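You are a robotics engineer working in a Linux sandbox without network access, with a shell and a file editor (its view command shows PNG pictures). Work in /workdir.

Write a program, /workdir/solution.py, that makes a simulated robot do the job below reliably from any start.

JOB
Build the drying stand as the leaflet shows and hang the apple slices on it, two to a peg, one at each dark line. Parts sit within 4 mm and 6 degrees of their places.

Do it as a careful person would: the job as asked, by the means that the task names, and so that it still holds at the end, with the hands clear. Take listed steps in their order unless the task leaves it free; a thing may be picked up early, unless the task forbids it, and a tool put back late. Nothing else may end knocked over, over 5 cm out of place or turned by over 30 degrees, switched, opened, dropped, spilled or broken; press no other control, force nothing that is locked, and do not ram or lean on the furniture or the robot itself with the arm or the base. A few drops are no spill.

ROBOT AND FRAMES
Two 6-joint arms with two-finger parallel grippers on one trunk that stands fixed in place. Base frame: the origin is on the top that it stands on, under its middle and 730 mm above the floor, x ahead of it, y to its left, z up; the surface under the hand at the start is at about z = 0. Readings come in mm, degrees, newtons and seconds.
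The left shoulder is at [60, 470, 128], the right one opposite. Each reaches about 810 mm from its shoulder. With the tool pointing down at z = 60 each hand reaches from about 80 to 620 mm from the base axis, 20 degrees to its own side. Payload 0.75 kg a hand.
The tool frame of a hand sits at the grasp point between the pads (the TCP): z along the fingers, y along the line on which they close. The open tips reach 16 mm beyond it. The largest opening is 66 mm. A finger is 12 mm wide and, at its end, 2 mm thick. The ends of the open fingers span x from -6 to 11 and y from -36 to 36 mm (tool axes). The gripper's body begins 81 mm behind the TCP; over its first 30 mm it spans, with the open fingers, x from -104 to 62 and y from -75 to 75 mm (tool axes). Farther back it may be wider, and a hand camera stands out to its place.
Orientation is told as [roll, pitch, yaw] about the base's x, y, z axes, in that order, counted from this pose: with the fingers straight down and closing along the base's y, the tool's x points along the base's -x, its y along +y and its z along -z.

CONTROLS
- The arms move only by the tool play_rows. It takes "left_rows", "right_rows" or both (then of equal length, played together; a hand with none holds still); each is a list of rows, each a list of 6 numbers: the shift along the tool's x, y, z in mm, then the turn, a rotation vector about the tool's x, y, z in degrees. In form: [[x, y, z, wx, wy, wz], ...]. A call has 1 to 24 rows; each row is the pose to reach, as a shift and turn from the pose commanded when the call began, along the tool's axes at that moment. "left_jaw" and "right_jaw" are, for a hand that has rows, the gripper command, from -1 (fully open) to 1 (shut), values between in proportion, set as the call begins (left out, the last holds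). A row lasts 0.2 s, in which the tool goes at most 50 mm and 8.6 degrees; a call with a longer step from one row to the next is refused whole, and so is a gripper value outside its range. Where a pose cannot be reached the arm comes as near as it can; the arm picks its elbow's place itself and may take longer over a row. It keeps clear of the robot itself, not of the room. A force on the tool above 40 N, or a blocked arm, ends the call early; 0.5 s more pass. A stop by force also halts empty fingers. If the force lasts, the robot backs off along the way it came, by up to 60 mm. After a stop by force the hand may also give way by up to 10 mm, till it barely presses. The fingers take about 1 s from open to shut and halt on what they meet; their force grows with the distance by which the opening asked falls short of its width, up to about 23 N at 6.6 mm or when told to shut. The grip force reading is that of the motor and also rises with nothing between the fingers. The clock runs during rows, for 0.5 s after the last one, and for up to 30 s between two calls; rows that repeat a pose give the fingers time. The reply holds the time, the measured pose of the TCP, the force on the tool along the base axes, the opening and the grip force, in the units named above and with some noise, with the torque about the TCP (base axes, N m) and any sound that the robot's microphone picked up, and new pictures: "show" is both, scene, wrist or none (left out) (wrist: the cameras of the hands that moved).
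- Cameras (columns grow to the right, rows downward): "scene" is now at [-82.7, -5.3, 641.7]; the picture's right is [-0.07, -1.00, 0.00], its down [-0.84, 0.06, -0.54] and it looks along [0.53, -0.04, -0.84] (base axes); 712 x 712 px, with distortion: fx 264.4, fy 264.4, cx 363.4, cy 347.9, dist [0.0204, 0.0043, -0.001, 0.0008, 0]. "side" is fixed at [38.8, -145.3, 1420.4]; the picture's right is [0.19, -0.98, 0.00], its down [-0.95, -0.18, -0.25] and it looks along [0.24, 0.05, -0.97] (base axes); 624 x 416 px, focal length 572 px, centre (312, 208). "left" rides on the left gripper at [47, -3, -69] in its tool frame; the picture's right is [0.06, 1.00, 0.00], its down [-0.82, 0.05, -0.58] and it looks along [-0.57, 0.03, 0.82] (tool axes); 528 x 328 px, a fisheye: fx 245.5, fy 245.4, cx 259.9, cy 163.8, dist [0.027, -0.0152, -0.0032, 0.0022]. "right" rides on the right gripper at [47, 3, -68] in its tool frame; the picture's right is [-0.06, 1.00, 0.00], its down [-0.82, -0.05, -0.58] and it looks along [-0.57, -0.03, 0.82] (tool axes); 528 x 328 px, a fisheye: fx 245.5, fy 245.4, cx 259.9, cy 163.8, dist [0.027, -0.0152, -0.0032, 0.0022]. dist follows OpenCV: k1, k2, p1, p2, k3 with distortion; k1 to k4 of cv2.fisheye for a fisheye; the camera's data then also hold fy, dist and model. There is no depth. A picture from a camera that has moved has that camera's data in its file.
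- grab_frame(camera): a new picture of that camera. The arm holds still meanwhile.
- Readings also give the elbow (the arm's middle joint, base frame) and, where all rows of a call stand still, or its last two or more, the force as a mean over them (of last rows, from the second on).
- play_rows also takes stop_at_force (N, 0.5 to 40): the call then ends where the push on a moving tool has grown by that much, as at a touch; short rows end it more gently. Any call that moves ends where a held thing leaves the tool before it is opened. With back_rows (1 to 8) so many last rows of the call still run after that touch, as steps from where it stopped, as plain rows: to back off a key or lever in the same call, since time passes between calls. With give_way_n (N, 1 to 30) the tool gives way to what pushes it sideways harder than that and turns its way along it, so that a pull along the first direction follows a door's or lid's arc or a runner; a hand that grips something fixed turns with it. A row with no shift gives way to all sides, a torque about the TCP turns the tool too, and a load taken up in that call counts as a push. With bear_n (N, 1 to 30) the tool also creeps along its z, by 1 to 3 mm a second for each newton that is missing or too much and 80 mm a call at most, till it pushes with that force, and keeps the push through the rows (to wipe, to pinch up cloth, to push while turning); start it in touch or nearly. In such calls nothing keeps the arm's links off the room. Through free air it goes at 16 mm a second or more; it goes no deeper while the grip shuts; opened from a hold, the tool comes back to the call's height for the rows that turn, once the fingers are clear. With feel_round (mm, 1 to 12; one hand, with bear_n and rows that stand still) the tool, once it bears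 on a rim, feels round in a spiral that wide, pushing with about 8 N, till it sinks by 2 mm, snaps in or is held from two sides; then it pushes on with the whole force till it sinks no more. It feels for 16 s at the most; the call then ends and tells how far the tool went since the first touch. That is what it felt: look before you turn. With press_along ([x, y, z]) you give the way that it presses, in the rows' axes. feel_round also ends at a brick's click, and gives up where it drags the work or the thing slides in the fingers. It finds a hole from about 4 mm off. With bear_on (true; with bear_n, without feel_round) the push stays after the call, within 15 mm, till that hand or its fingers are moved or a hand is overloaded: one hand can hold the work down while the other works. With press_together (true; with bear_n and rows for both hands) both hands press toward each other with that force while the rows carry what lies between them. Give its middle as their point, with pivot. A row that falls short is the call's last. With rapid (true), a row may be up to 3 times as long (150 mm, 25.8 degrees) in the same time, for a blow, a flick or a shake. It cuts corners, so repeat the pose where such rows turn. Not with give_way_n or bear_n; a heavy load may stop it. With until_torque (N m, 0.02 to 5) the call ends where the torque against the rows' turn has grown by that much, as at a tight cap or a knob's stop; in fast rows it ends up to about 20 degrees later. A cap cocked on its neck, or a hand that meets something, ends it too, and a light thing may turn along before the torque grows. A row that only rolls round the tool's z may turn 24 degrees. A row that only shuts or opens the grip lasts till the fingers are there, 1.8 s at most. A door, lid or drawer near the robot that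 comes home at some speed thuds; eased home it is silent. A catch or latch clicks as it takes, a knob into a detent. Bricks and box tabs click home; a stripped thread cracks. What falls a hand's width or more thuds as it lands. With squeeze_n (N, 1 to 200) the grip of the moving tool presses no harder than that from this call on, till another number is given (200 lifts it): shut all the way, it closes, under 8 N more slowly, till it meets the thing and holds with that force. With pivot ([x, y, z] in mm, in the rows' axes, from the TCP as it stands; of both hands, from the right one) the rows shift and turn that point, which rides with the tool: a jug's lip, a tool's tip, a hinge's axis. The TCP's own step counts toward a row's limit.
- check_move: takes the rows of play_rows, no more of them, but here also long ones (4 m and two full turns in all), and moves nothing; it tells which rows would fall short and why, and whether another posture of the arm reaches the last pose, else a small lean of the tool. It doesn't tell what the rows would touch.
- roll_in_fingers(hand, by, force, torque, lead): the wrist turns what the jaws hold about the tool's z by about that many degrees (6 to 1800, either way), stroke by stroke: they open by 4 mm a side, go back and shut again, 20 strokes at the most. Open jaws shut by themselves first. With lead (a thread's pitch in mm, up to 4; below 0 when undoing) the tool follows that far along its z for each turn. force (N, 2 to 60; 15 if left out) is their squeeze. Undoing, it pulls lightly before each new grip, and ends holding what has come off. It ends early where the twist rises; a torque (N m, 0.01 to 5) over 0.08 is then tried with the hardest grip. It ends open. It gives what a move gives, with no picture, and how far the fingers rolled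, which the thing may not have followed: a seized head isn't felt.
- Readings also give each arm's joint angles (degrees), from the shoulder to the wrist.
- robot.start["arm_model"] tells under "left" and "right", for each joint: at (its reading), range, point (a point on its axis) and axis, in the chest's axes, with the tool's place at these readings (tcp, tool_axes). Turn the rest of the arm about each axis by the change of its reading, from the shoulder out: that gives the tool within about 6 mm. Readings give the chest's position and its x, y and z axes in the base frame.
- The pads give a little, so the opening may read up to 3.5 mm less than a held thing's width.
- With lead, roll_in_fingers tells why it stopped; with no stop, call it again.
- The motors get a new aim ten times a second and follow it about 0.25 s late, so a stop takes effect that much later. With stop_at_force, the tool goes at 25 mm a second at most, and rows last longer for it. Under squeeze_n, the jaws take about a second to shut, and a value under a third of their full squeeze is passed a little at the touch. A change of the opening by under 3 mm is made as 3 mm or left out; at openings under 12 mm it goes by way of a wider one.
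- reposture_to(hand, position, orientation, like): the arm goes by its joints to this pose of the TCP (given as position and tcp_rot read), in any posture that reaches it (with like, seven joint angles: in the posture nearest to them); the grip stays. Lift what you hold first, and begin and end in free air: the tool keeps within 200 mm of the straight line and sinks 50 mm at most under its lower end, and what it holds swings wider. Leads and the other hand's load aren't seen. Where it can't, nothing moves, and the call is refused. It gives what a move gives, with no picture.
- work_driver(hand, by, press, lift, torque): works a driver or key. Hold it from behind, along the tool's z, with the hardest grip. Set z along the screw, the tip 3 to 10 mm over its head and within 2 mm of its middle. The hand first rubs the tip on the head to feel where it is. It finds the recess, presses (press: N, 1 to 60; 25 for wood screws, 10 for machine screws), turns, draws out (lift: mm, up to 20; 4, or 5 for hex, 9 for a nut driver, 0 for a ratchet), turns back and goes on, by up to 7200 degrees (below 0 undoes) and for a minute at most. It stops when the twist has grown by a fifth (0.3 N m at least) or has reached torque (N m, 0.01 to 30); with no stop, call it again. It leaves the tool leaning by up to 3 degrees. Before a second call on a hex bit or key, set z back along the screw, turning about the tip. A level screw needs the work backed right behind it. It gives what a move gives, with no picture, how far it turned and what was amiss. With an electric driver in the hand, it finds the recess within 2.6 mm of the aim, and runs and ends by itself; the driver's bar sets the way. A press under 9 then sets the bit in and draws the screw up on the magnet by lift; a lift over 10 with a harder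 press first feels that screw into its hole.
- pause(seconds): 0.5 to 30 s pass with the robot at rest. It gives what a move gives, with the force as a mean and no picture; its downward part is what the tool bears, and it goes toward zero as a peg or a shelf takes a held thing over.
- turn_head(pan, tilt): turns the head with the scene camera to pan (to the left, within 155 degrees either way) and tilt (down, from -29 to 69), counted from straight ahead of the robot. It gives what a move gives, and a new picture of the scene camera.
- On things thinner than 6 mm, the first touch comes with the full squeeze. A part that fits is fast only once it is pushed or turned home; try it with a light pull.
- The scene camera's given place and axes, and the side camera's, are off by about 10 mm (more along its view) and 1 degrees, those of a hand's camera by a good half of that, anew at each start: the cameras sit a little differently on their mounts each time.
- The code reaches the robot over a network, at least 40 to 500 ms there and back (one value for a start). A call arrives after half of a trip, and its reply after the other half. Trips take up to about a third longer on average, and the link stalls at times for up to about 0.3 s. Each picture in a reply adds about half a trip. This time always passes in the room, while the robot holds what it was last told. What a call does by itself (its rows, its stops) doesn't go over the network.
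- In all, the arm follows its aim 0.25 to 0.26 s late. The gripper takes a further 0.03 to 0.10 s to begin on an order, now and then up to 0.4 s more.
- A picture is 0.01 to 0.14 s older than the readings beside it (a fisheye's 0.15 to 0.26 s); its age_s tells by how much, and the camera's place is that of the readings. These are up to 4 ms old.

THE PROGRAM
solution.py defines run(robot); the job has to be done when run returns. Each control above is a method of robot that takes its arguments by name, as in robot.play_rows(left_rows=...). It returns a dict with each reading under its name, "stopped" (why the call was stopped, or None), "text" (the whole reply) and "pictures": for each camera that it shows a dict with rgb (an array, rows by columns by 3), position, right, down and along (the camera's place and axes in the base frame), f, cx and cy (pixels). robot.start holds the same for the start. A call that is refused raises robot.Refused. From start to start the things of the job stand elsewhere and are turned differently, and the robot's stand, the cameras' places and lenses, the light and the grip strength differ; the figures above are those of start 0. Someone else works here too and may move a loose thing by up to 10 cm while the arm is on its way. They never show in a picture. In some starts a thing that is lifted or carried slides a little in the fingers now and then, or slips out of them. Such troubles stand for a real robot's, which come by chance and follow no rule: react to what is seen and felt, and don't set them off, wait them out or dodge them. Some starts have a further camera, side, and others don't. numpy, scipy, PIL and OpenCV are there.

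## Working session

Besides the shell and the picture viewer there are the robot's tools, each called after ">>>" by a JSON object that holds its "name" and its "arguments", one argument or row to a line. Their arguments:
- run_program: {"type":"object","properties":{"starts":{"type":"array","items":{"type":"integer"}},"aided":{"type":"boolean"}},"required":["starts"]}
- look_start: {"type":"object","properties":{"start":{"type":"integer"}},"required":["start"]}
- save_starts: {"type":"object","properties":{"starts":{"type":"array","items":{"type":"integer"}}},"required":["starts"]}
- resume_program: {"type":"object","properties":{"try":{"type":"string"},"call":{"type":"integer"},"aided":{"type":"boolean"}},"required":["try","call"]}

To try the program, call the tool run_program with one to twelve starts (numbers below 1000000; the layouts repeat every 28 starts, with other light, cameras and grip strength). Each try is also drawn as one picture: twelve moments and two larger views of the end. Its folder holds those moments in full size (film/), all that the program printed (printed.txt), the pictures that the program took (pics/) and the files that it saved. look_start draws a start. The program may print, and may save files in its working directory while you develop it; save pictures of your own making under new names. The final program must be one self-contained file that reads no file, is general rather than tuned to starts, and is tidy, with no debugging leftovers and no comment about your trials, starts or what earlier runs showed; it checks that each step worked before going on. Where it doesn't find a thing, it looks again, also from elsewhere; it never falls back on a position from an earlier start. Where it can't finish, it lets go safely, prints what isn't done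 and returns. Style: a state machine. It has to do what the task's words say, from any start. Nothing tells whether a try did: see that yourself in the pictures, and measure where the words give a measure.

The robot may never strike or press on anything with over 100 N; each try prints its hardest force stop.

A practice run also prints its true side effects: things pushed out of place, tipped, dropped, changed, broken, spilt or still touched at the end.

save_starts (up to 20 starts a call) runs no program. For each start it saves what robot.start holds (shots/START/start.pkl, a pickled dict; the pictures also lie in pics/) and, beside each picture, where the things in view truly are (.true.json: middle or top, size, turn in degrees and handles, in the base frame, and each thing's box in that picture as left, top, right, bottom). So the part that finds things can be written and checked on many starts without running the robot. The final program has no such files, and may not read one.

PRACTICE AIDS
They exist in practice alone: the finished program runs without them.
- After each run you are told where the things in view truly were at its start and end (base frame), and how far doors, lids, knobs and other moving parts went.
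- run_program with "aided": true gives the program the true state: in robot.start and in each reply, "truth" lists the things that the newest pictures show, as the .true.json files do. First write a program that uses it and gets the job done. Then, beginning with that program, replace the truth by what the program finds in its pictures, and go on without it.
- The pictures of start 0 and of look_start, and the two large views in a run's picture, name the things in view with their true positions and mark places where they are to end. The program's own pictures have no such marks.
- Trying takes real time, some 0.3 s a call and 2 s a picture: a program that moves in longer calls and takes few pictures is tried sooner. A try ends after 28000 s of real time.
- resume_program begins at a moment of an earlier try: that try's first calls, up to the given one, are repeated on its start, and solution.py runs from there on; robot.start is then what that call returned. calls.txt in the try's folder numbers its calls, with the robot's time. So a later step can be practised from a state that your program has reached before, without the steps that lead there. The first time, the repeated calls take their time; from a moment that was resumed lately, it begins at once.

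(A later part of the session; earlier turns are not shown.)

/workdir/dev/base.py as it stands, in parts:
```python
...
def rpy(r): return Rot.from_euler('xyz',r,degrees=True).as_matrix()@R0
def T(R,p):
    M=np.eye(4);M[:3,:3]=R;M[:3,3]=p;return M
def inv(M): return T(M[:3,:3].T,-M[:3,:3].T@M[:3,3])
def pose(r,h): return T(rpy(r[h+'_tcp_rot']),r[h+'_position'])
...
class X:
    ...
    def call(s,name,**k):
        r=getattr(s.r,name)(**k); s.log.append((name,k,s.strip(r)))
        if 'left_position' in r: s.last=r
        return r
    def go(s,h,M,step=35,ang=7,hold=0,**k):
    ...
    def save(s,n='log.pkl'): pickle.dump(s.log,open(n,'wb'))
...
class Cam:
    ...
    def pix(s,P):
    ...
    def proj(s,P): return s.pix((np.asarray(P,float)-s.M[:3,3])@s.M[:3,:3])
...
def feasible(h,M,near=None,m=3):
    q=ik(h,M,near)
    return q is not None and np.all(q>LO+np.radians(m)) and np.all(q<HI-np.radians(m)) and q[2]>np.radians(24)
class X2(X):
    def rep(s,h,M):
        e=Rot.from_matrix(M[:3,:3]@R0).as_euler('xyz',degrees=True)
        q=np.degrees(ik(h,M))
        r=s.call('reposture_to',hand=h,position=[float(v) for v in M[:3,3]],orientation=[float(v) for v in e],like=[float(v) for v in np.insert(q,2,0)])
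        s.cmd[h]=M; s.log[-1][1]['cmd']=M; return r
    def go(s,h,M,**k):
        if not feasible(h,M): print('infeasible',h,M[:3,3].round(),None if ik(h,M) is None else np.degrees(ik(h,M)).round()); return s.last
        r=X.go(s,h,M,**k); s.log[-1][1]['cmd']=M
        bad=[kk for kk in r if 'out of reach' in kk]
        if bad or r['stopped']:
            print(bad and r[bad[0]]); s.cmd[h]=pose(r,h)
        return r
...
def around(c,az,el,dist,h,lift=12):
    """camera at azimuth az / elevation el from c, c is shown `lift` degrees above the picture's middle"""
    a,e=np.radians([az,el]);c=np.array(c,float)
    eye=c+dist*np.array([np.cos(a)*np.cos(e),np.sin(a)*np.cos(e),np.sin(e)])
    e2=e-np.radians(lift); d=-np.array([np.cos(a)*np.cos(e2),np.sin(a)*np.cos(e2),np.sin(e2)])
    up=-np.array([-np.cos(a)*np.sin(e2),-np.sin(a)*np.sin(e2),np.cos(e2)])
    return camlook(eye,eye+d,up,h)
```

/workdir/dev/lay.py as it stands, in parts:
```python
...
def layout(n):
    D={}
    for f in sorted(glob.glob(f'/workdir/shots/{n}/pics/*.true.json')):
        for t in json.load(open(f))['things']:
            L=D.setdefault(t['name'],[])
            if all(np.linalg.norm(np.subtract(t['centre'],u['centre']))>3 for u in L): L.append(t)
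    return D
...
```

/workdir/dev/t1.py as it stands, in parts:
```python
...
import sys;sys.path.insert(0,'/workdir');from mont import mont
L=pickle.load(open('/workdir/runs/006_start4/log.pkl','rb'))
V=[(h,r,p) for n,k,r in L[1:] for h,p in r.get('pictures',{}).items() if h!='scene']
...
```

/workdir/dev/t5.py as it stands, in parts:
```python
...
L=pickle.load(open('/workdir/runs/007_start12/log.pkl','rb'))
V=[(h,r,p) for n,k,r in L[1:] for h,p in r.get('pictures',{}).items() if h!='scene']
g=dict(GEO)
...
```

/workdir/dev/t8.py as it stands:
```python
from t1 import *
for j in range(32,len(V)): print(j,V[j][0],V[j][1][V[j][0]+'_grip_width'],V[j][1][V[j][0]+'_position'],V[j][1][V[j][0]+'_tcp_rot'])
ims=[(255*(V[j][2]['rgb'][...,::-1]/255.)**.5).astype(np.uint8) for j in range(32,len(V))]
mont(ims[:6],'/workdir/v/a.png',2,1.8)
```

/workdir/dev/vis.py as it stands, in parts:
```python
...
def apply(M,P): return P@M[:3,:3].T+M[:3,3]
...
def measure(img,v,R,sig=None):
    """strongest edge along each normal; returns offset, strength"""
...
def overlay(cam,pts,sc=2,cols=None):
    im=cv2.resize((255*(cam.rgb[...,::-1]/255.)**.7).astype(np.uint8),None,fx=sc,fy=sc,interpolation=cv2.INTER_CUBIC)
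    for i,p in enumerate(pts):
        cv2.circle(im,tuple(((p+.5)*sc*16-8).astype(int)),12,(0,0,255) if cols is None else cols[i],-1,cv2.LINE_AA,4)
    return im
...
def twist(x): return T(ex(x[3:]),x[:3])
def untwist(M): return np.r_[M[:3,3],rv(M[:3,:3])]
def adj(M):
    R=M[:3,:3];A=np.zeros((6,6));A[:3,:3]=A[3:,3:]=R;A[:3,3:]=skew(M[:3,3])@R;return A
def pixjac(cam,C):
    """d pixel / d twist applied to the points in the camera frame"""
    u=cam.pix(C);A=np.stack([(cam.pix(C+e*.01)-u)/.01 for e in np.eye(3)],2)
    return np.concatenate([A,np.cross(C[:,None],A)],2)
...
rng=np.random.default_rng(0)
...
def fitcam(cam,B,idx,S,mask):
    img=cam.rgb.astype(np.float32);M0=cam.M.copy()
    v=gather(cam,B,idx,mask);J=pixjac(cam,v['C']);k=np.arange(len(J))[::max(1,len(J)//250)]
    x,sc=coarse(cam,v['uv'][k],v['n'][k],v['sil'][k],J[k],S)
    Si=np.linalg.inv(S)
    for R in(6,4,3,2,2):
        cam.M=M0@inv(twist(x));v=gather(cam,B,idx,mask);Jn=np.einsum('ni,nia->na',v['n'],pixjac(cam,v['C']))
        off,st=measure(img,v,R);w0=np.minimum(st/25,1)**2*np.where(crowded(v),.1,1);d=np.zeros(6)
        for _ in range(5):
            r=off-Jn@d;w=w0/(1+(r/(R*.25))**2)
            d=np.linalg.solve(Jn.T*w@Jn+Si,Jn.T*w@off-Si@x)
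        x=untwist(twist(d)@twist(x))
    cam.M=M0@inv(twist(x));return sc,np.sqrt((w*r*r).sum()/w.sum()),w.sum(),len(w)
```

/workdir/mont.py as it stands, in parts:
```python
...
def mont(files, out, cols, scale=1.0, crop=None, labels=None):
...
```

```bash
cd /workdir/dev; cat > t10.py <<'E'
from vis import *
import sys;sys.path.insert(0,'/workdir');from mont import mont
np.set_printoptions(precision=2,suppress=True,linewidth=200)
sets=[]
L=pickle.load(open('/workdir/runs/006_start4/log.pkl','rb'));V=[(h,r,p) for n,k,r in L[1:] for h,p in r.get('pictures',{}).items() if h!='scene']
sets.append([V[j] for j in(32,33,35,22,27)]);sets.append([V[j] for j in(0,5,9,14)])
L=pickle.load(open('/workdir/runs/008_start12/log.pkl','rb'));V=[(h,r,p) for n,k,r in L[1:] for h,p in r.get('pictures',{}).items() if h!='scene']
sets.append(V[:5])
for n in range(40):
    s=pickle.load(open(f'/workdir/shots/{n}/start.pkl','rb'))
    if n<40 and n%4==0: print(s['chest position'],end='')
    for h in('left','right'): sets.append([(h,s,s['pictures'][h])])
Ln=np.array([[5.2,.2,16,-5.2,.4,16],[-5.2,.3,16,-22,5.5,-50],[5.8,2,16,15,22,-35],[-.7,2,-3,8.2,5.5,-44],[8.2,5.5,-44,16,6.7,-52],[14,6.5,-57,-2,5,-57]])
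rng_=[(.15,.85),(.05,.85),(.04,.6),(.55,.95),(.1,.8),(.1,.5)];cnt=[8,30,26,10,8,8];sign=[1,1,-1,1,1,1]
def pts(Ln,w,s):
    P=[];D=[];I=[];Tt=[]
    for i,l in enumerate(Ln):
        t=np.linspace(*rng_[i],cnt[i]);p=l[:3]+t[:,None]*(l[3:]-l[:3]);p[:,1]=s*(p[:,1]+w/2);P.append(p);D.append(np.tile((l[3:]-l[:3])*[1,s,1],(len(t),1)));I+=[i]*len(t);Tt+=list(t)
    return np.concatenate(P),np.concatenate(D),np.array(I),np.array(Tt)
data=[[ (Cam(p),inv(pose(r,h))@Cam(p).M,r[h+'_grip_width']) for h,r,p in S] for S in sets]
X=[np.eye(4) for _ in sets]
def view(c,C,w):
    o=[]
    for s in(-1,1):
        P,D,I,t=pts(Ln,w,s);Pc=apply(inv(C),P);uv=c.pix(Pc);tn=c.pix(apply(inv(C),P+D*.001))-uv;tn/=np.linalg.norm(tn,axis=1)[:,None]
        n=tn@np.array([[0,1.],[-1,0]])*(s*np.array(sign)[I])[:,None]
        ok=(uv[:,1]<322)&(uv[:,0]>5)&(uv[:,0]<520)&((I<3)|(w>60))
        o.append((Pc[ok],uv[ok],n[ok],I[ok],t[ok],np.full(ok.sum(),s)))
    return [np.concatenate(a) for a in zip(*o)]
A=adj(T(np.eye(3),[0,0,0.]));S0=np.diag([4,4,4,.012,.012,.012])**2
for k,S in enumerate(data):
    c,C,w=[d for d in S if d[2]>60][0];g=cv2.GaussianBlur(c.rgb.astype(np.float32),(0,0),1);c.dark=np.clip((np.log(g.max(2)+5)-np.log(55))*2,0,1)
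    Pc,uv,n,I,t,s=view(c,C,w);J=pixjac(c,Pc);Z=rng.normal(size=(3000,6))*np.sqrt(np.diag(S0))
    for it,d in enumerate((8,6,4,3,2,2)):
        p=uv[:,:,None]+J@Z.T;f=lambda p:c.dark[np.clip(p[:,1]+.5,0,327).astype(int),np.clip(p[:,0]+.5,0,527).astype(int)]
        sc=(f(p+n[...,None]*d)-f(p-n[...,None]*d)).mean(0);top=Z[np.argsort(-sc)[:20]];Z=np.r_[top,np.repeat(top,30,0)+rng.normal(size=(600,6))*np.sqrt(np.diag(S0))*d*.03]
    X[k]=twist(top[0])
    if k<6: print(k,sc.max(),top[0])
for it,R in enumerate((6,5,4,3,3,2,2,2)):
    N=36+6*len(sets);H=np.zeros((N,N));b=np.zeros(N);rs=[]
    for k,S in enumerate(data):
        for c,C,w in S:
            C=C@inv(X[k]);Pc,uv,n,I,t,s=view(c,C,w);Jn=np.einsum('ni,nia->na',n,pixjac(c,Pc))
            off,st=measure(c.rgb.astype(np.float32),dict(uv=uv,n=n,sil=np.zeros(len(n),bool),kind=np.zeros(len(n))),R)
            wt=np.minimum(st/40,1)**2/(1+(off/(R*.4))**2)*(3 if k<3 else 1);J=np.zeros((len(n),N));J[:,36+6*k:42+6*k]=Jn
            Jt=Jn[:,:3]@C[:3,:3].T*np.c_[np.ones(len(s)),s,np.ones(len(s))]
            for i in range(6): m=I==i;J[m,6*i:6*i+3]=Jt[m]*(1-t[m])[:,None];J[m,6*i+3:6*i+6]=Jt[m]*t[m][:,None]
            H+=J.T*wt@J;b+=J.T*wt@off;rs.append(np.c_[off,wt,I])
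        Si=np.linalg.inv(S0)*.1;H[36+6*k:42+6*k,36+6*k:42+6*k]+=Si;b[36+6*k:42+6*k]-=Si@untwist(X[k])
    H[:36,:36]+=np.eye(36)*.05;d=np.linalg.solve(H,b);Ln+=d[:36].reshape(6,6)
    for k in range(len(X)): X[k]=twist(d[36+6*k:42+6*k])@X[k]
    rs=np.concatenate(rs);print(it,[round(float(np.sqrt(np.average(rs[rs[:,2]==i,0]**2,weights=rs[rs[:,2]==i,1]))),2) for i in range(6)])
print(Ln);U=np.array([untwist(inv(x)) for x in X])*[1,1,1,57.3,57.3,57.3];print(U[:3],U.mean(0),U.std(0),np.abs(U).max(0))
mont([overlay(c,view(c,C@inv(X[k]),w)[1],1.2) for k,j in((0,0),(0,1),(0,2),(2,1),(5,0),(8,0),(13,0),(20,0),(31,0)) for c,C,w in[data[k][j]]],'/workdir/v/a.png',3)
E
python t10.py
```

```text
[0.0, -0.1, 127.9][-0.0, -0.2, 127.9][0.0, 0.1, 127.9][0.0, -0.0, 128.3][0.0, -0.0, 128.1][-0.1, 0.0, 128.0][-0.1, 0.1, 127.9][-0.1, 0.0, 128.1][0.0, -0.0, 128.1][-0.1, -0.1, 127.9]0 0.8578065029881591 [ 3.68 -5.35 -0.63  0.   -0.01 -0.  ]
1 0.45986879547852577 [ -3.96 -10.59  -7.41   0.    -0.01   0.02]
2 0.70417260085618 [ 4.34 -5.78  1.26 -0.01 -0.01  0.  ]
3 0.6265068961790301 [-2.04 -6.1   4.77  0.    0.    0.  ]
4 0.7730899467158108 [-2.36 -2.56  0.71  0.01 -0.01 -0.  ]
5 0.5233136555737812 [ 6.36  0.37 -9.61  0.   -0.02  0.01]
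0 [0.94, 1.74, 1.49, 1.4, 1.83, 1.44]
1 [0.84, 0.52, 0.47, 0.67, 0.67, 0.63]
2 [0.77, 0.37, 0.36, 0.48, 0.5, 0.47]
3 [0.68, 0.33, 0.32, 0.4, 0.43, 0.39]
4 [0.68, 0.32, 0.31, 0.39, 0.47, 0.45]
5 [0.6, 0.28, 0.27, 0.33, 0.33, 0.34]
6 [0.6, 0.28, 0.27, 0.33, 0.31, 0.35]
7 [0.61, 0.28, 0.27, 0.33, 0.28, 0.34]
[[  4.87  -0.25  16.77  -4.97   0.39  13.16]
 [ -1.14  -0.02  15.41 -24.12   6.42 -48.37]
 [  8.45   2.22  16.84  18.54  23.89 -33.37]
 [  2.54   2.42  -2.46  10.41   6.72 -43.96]
 [  9.71   6.44 -42.59  17.33   7.43 -50.76]
 [ 13.78   7.8  -55.9   -2.27   7.44 -56.02]]
[[-3.32  2.17 -0.45 -0.53  0.19  0.65]
 [ 5.3   6.09  8.19 -0.52 -0.03  0.08]
 [-3.55  3.   -2.34  0.53 -0.03  0.03]] [ 0.61  0.34  0.54 -0.09  0.12 -0.04] [3.37 3.48 6.38 0.36 0.39 0.37] [ 8.74  9.96 17.81  0.74  1.09  1.11]
```

View /workdir/v/a.png

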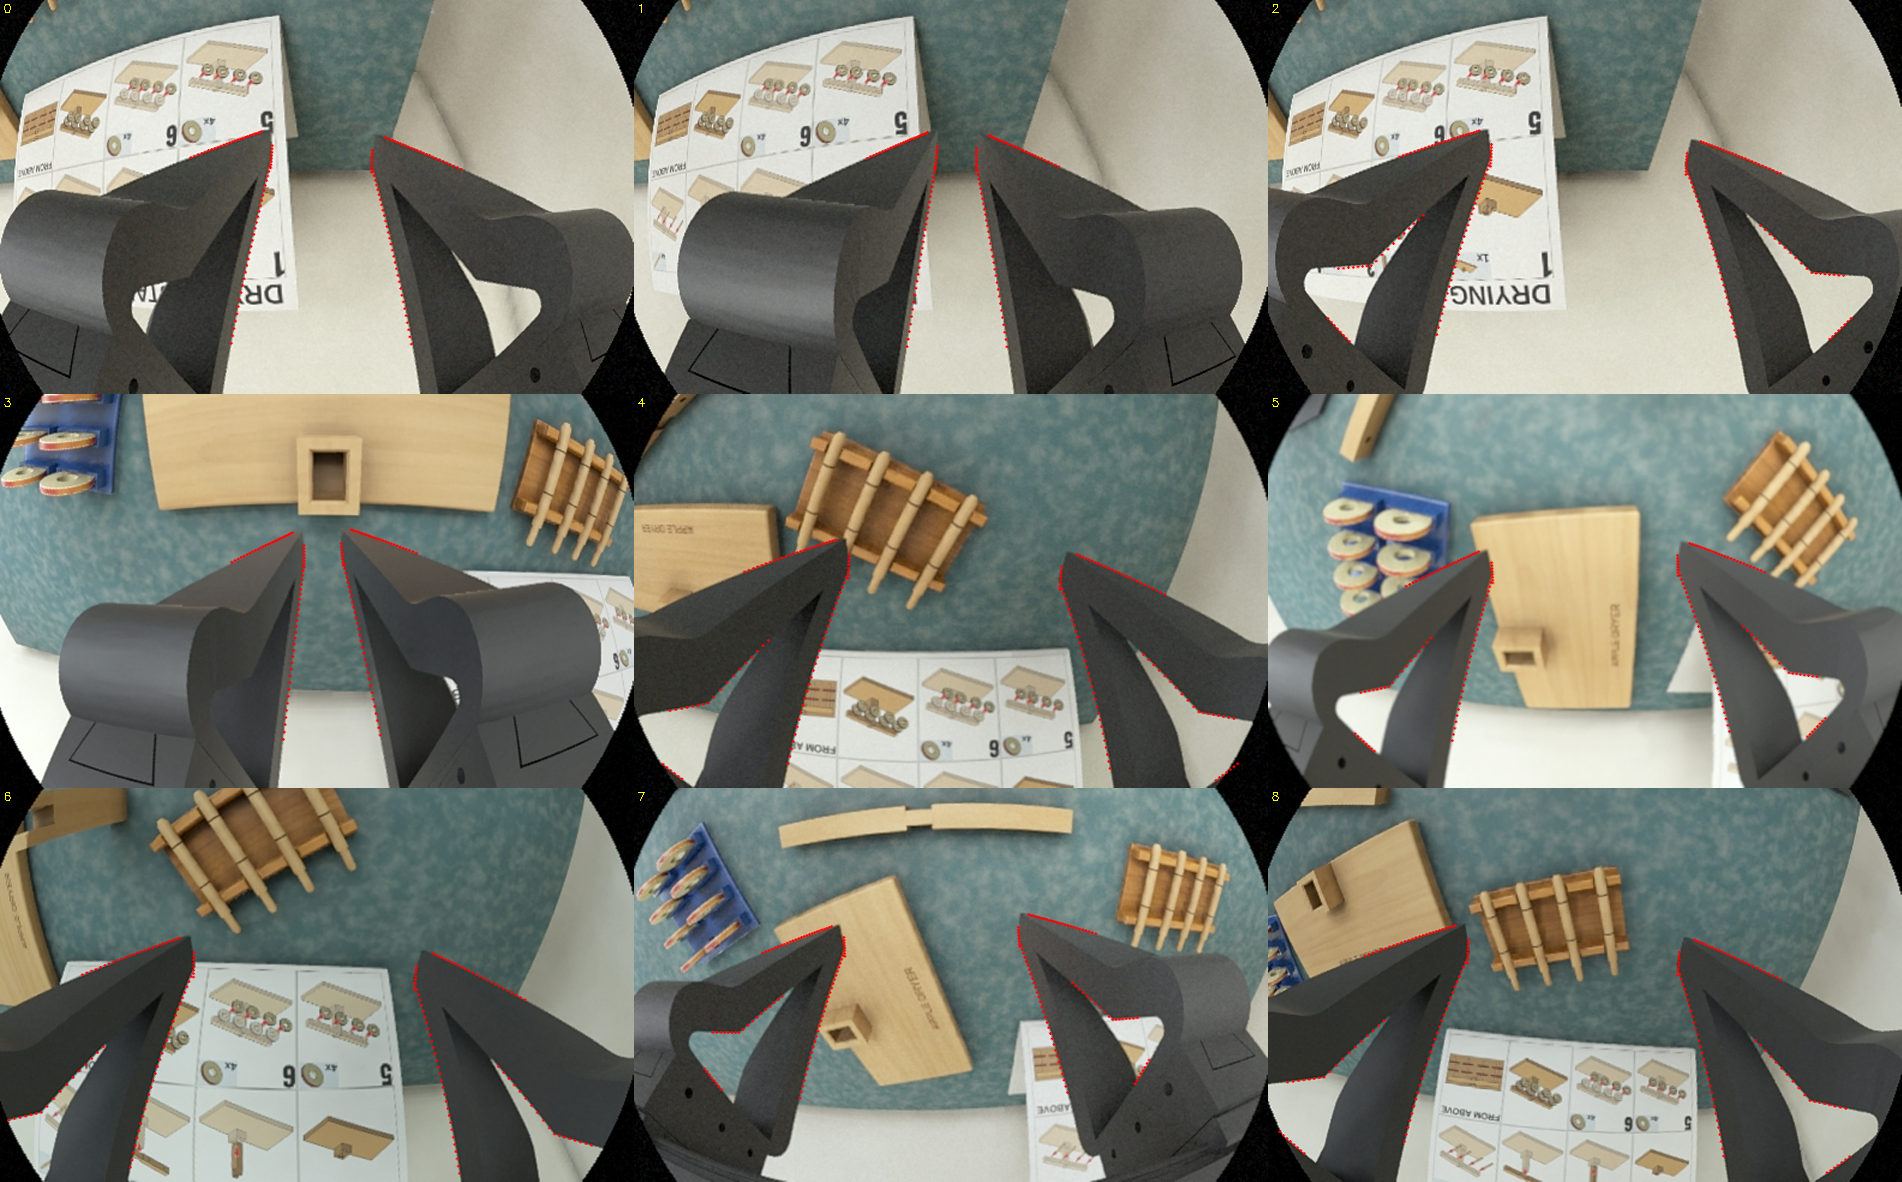

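```bash
cd /workdir
cat > solution.py <<'E'
import sys,os
sys.path.insert(0,'/workdir/dev')
from base import *
def run(robot):
    x=X2(robot);h='right'
    x.rep('right',T(rpy([0,0,0]),[330,-420,260]))
    P=np.array([300,60,200.])
    c=P+[0,0,110]
    def look(az,el,d):
        M=around(c,az,el,d,h,15)
        if feasible(h,M): x.rep(h,M);x.go(h,M,hold=3,show='wrist')
        else: print('skip',az,el,d)
    for yaw in(0,-45,-90,-180):
        x.rep('left',T(rpy([0,0,yaw]),P));look(270,0,300)
    look(270,-15,300)
    x.rep('left',T(rpy([0,0,-90]),P));look(270,-15,300)
    x.rep('right',T(rpy([0,0,0]),[330,-420,260]))
    for pan,tilt in((0,57),(0,65)): x.call('turn_head',pan=pan,tilt=tilt)
    for y,z in((420,260),(560,260)):
        x.rep('left',T(rpy([0,0,0]),[300,y,z]));x.rep('right',T(rpy([0,0,0]),[300,-y-80,z]));x.call('grab_frame',camera='scene')
    x.save()
E
```

```text
(no output)
```

>>> {"name": "run_program", "arguments": {
  "starts": [12]
}}

```text
start 12: the program ran to its end; ended at 35 s after 27 calls; force stops 0; side effects: none; picture: runs/009_start12/film.png
truly, at the start (base frame, mm): drying stand foot middle [315.0, -176.0, 29.0], turned -88.0 degrees; forked mast middle [129.0, -4.0, 73.0], turned 40.0 degrees; cross bar middle [46.0, -124.0, 15.0], turned -164.0 degrees; drying peg middle [366.0, 171.0, 27.0], turned -96.0 degrees; cored apple slice middle [232.0, -400.0, 38.0], turned -105.0 degrees; cored apple slice middle [212.0, -477.0, 38.0], turned -105.0 degrees; drying peg middle [361.0, 127.0, 27.0], turned -96.0 degrees; cored apple slice middle [275.0, -411.0, 38.0], turned -105.0 degrees; cored apple slice middle [254.0, -488.0, 38.0], turned -105.0 degrees; drying peg middle [357.0, 87.0, 27.0],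 turned -96.0 degrees; cored apple slice middle [317.0, -423.0, 38.0], turned -105.0 degrees; cored apple slice middle [296.0, -500.0, 38.0], turned -105.0 degrees; drying peg middle [353.0, 45.0, 27.0], turned -96.0 degrees; cored apple slice middle [360.0, -434.0, 38.0], turned -105.0 degrees; cored apple slice middle [339.0, -511.0, 38.0], turned -105.0 degrees; peg rest middle [349.0, 108.0, 14.0], turned -96.0 degrees
truly, at the end (base frame, mm): drying stand foot middle [315.0, -176.0, 29.0], turned -88.0 degrees; forked mast middle [129.0, -4.0, 73.0], turned 40.0 degrees; cross bar middle [46.0, -124.0, 15.0], turned -164.0 degrees; drying peg middle [366.0, 171.0, 27.0], turned -96.0 degrees; cored apple slice middle [232.0, -400.0, 38.0], turned -105.0 degrees; cored apple slice middle [212.0, -477.0, 38.0], turned -105.0 degrees; drying peg middle [361.0, 127.0, 27.0], turned -96.0 degrees; cored apple slice middle [275.0, -411.0, 38.0], turned -105.0 degrees; cored apple slice middle [254.0, -488.0, 38.0], turned -105.0 degrees; drying peg middle [357.0, 87.0, 27.0], turned -96.0 degrees; cored apple slice middle [317.0, -423.0, 38.0], turned -105.0 degrees; cored apple slice middle [296.0, -500.0, 38.0], turned -105.0 degrees; drying peg middle [353.0, 45.0, 27.0], turned -96.0 degrees; cored apple slice middle [360.0, -434.0, 38.0], turned -105.0 degrees; cored apple slice middle [339.0, -511.0, 38.0], turned -105.0 degrees; slice rack middle [286.0, -456.0, 12.0], turned -105.0 degrees
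```

```bash
cd /workdir/dev; cat > t11.py <<'E'
from vis import *
import sys;sys.path.insert(0,'/workdir');from mont import mont
L=pickle.load(open('/workdir/runs/009_start12/log.pkl','rb'));V=[(h,r,p) for n,k,r in L[1:] for h,p in r.get('pictures',{}).items()]
ims=[]
for h,r,p in V:
    c=Cam(p)
    if h!='scene': c.M=c.M@twist(np.r_[-4,3.3,-2.4,np.radians([.4,1,-2.5])])
    M=pose(r,'left');a=[]
    for z in range(-200,21,20):
        for x in range(-100,61,20): a.append((x,0,z))
        for y in range(-80,81,20): a.append((0,y,z))
    ims.append(overlay(c,c.proj(apply(M,np.array(a,float))) if h!='scene' else [],1.7 if h!='scene' else 1)[:,150:750] if h!='scene' else overlay(c,[],1)[:558,56:656])
mont(ims[:6]+ims[-3:],'/workdir/v/a.png',3)
E
python t11.py
```

```text
Traceback (most recent call last):
  File "/workdir/dev/t11.py", line 8, in <module>
    M=pose(r,'left');a=[]
  File "/workdir/dev/base.py", line 8, in pose
    def pose(r,h): return T(rpy(r[h+'_tcp_rot']),r[h+'_position'])
                                ~^^^^^^^^^^^^^^
KeyError: 'left_tcp_rot'
```

View /workdir/v/a.png

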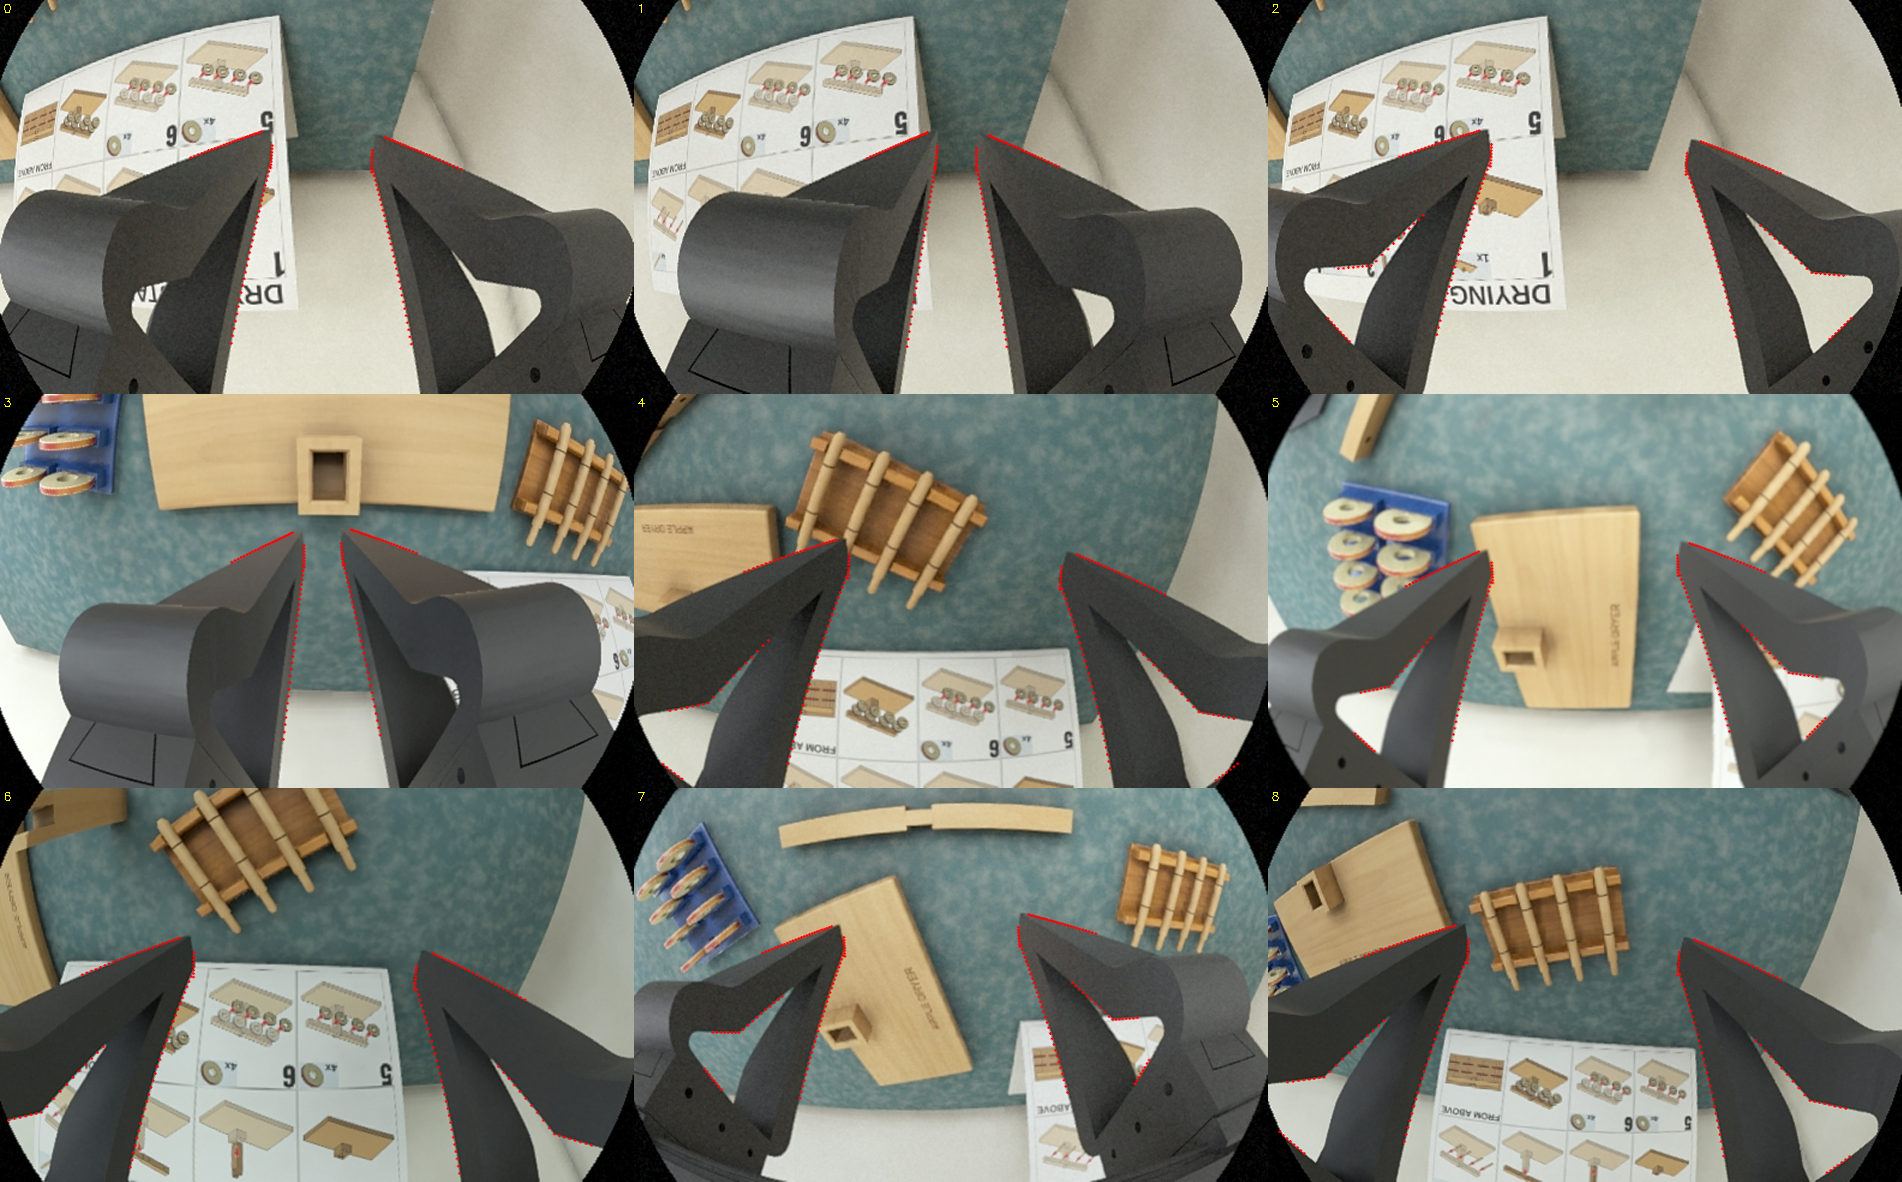

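```bash
cd /workdir/dev; sed -i "s/    M=pose(r,'left');a=\[\]/    M=pose(r,'left') if h!='scene' else None;a=[]/" t11.py; python t11.py; python - <<'E'
import pickle
L=pickle.load(open('/workdir/runs/009_start12/log.pkl','rb'))
r=L[-1][2];print({k:v for k,v in r.items() if k!='pictures'});print({k:v for k,v in r['pictures']['scene'].items() if k!='rgb'})
r=[r for n,k,r in L if 'right' in r.get('pictures',{})][2];print({k:v for k,v in r['pictures']['right'].items() if k!='rgb'})
E
```

```text
{'stopped': None, 'text': 'taken', 'taken': ''}
{'position': array([-9.290e+01, -1.000e-01,  6.324e+02]), 'right': array([-0.0012, -1.    ,  0.    ]), 'down': array([-0.9059,  0.0011, -0.4235]), 'along': array([ 4.235e-01, -5.000e-04, -9.059e-01]), 'f': 265.7, 'cx': 363.4, 'cy': 347.9, 'fy': 265.6, 'dist': array([ 0.0204,  0.0043, -0.001 ,  0.0008,  0.    ]), 'model': 'radial', 'age_s': 0.035}
{'position': array([ 303.4, -240.4,  302.4]), 'right': array([-0.9998,  0.006 ,  0.0189]), 'down': array([ 0.017 , -0.2367,  0.9715]), 'along': array([0.0104, 0.9716, 0.2365]), 'f': 245.5, 'cx': 259.9, 'cy': 163.8, 'fy': 245.4, 'dist': array([ 0.027 , -0.0152, -0.0032,  0.0022]), 'model': 'fisheye', 'age_s': 0.207}
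```

View /workdir/v/a.png

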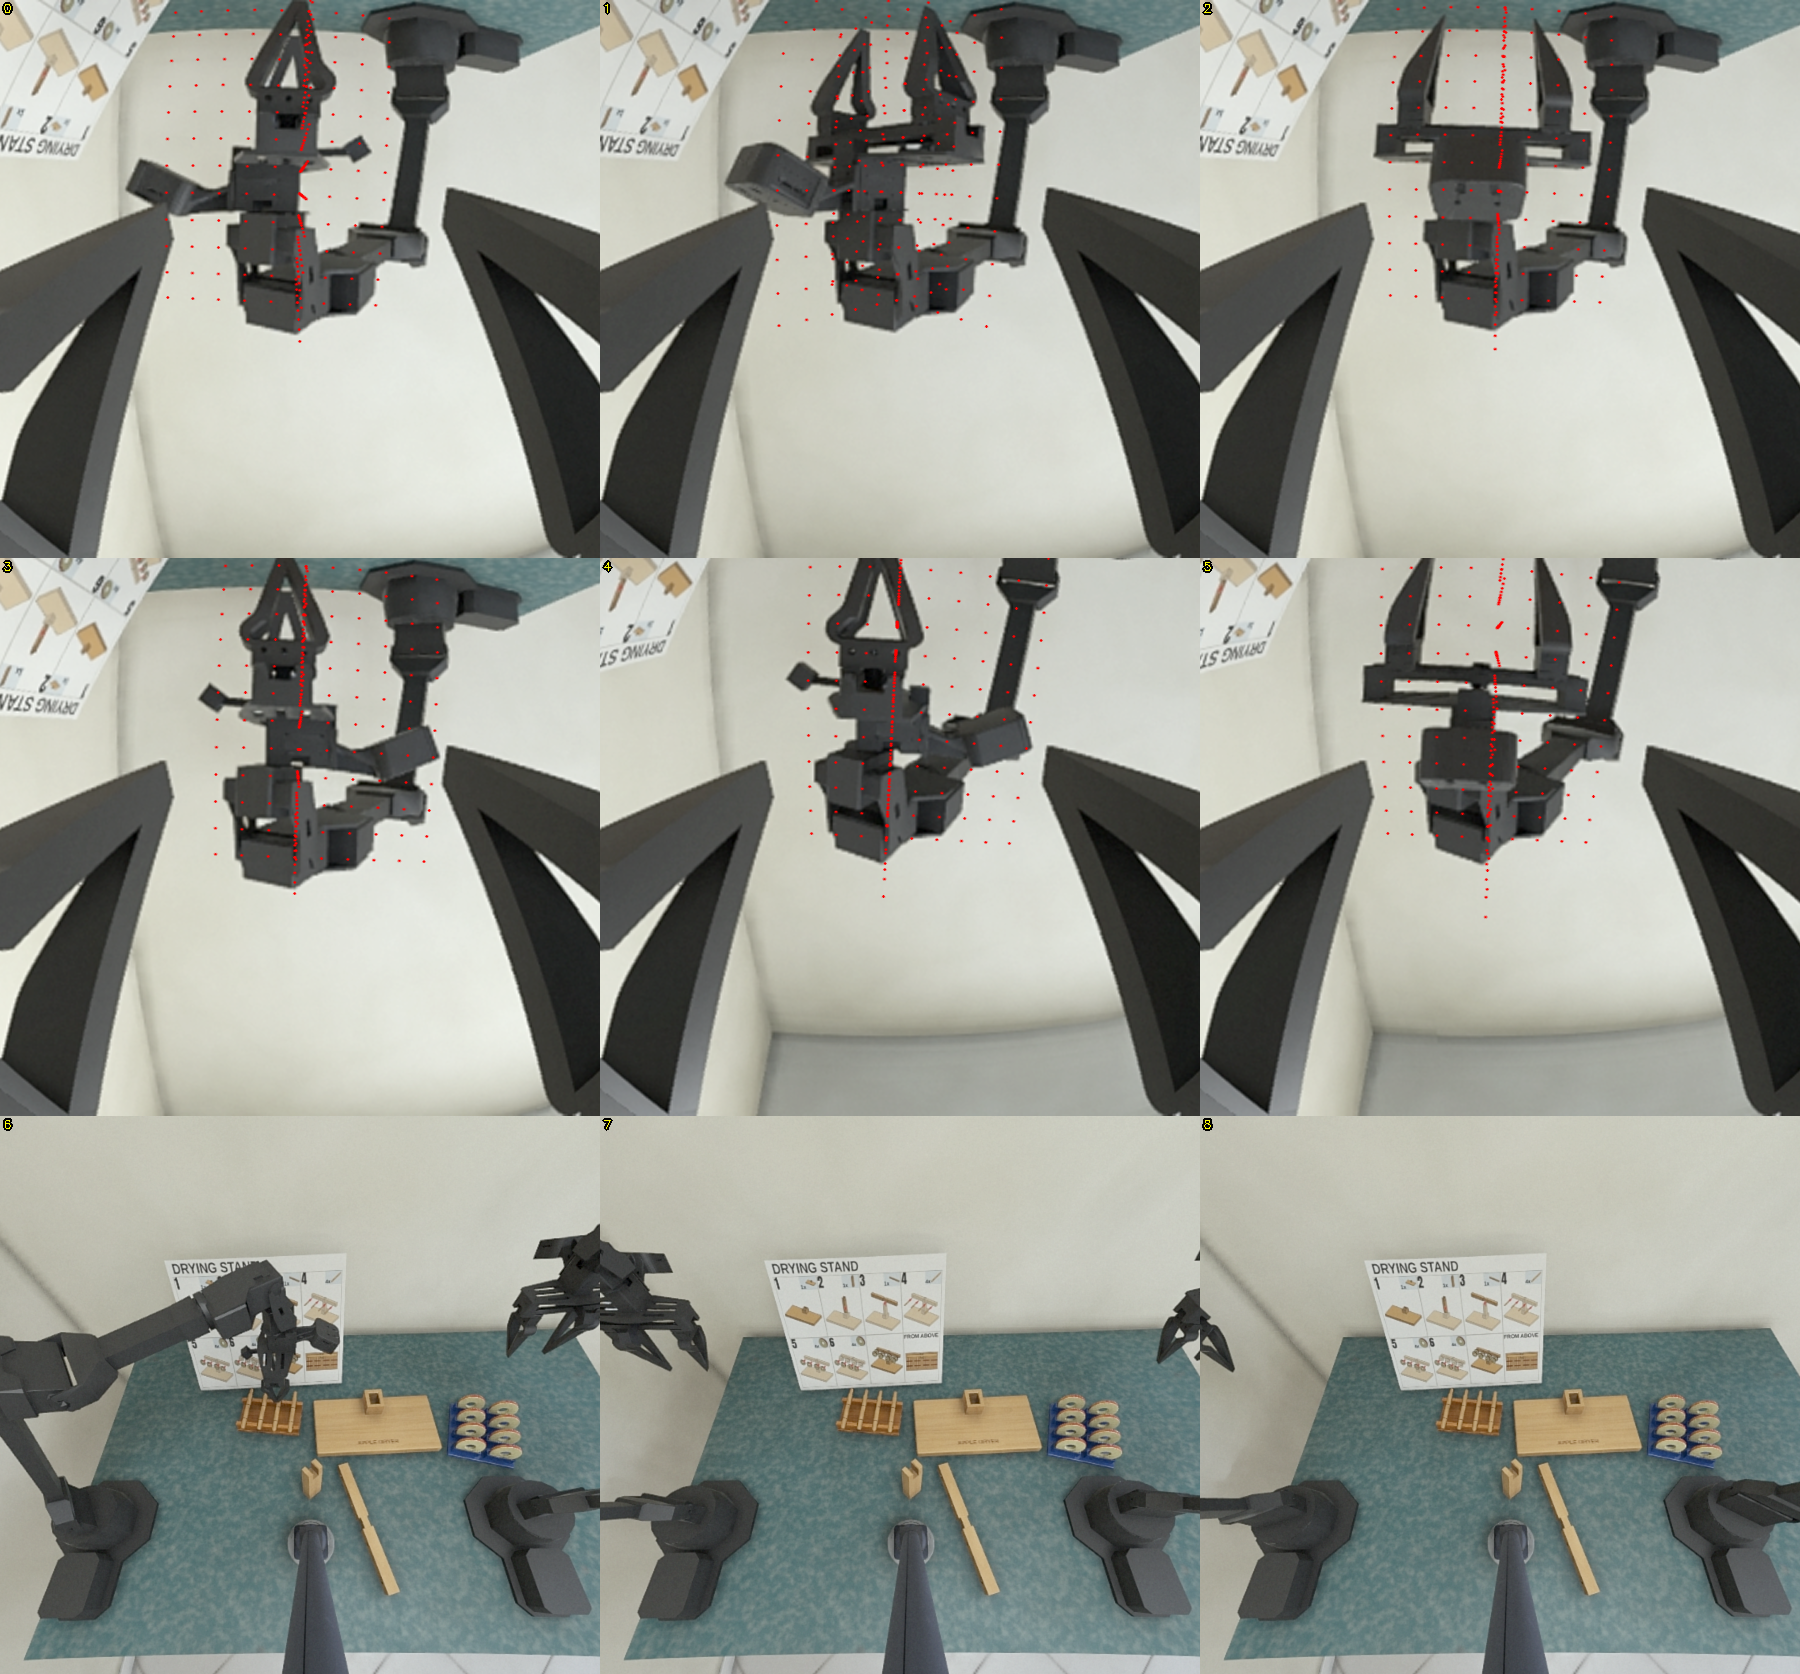

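```bash
cd /workdir
cat > solution.py <<'E'
import sys,os
sys.path.insert(0,'/workdir/dev')
from base import *
def run(robot):
    x=X2(robot)
    x.rep('left',T(rpy([0,0,0]),[280,600,280]));x.rep('right',T(rpy([0,0,0]),[280,-640,280]))
    x.call('turn_head',pan=0,tilt=63)
    x.save()
E
```

```text
(no output)
```

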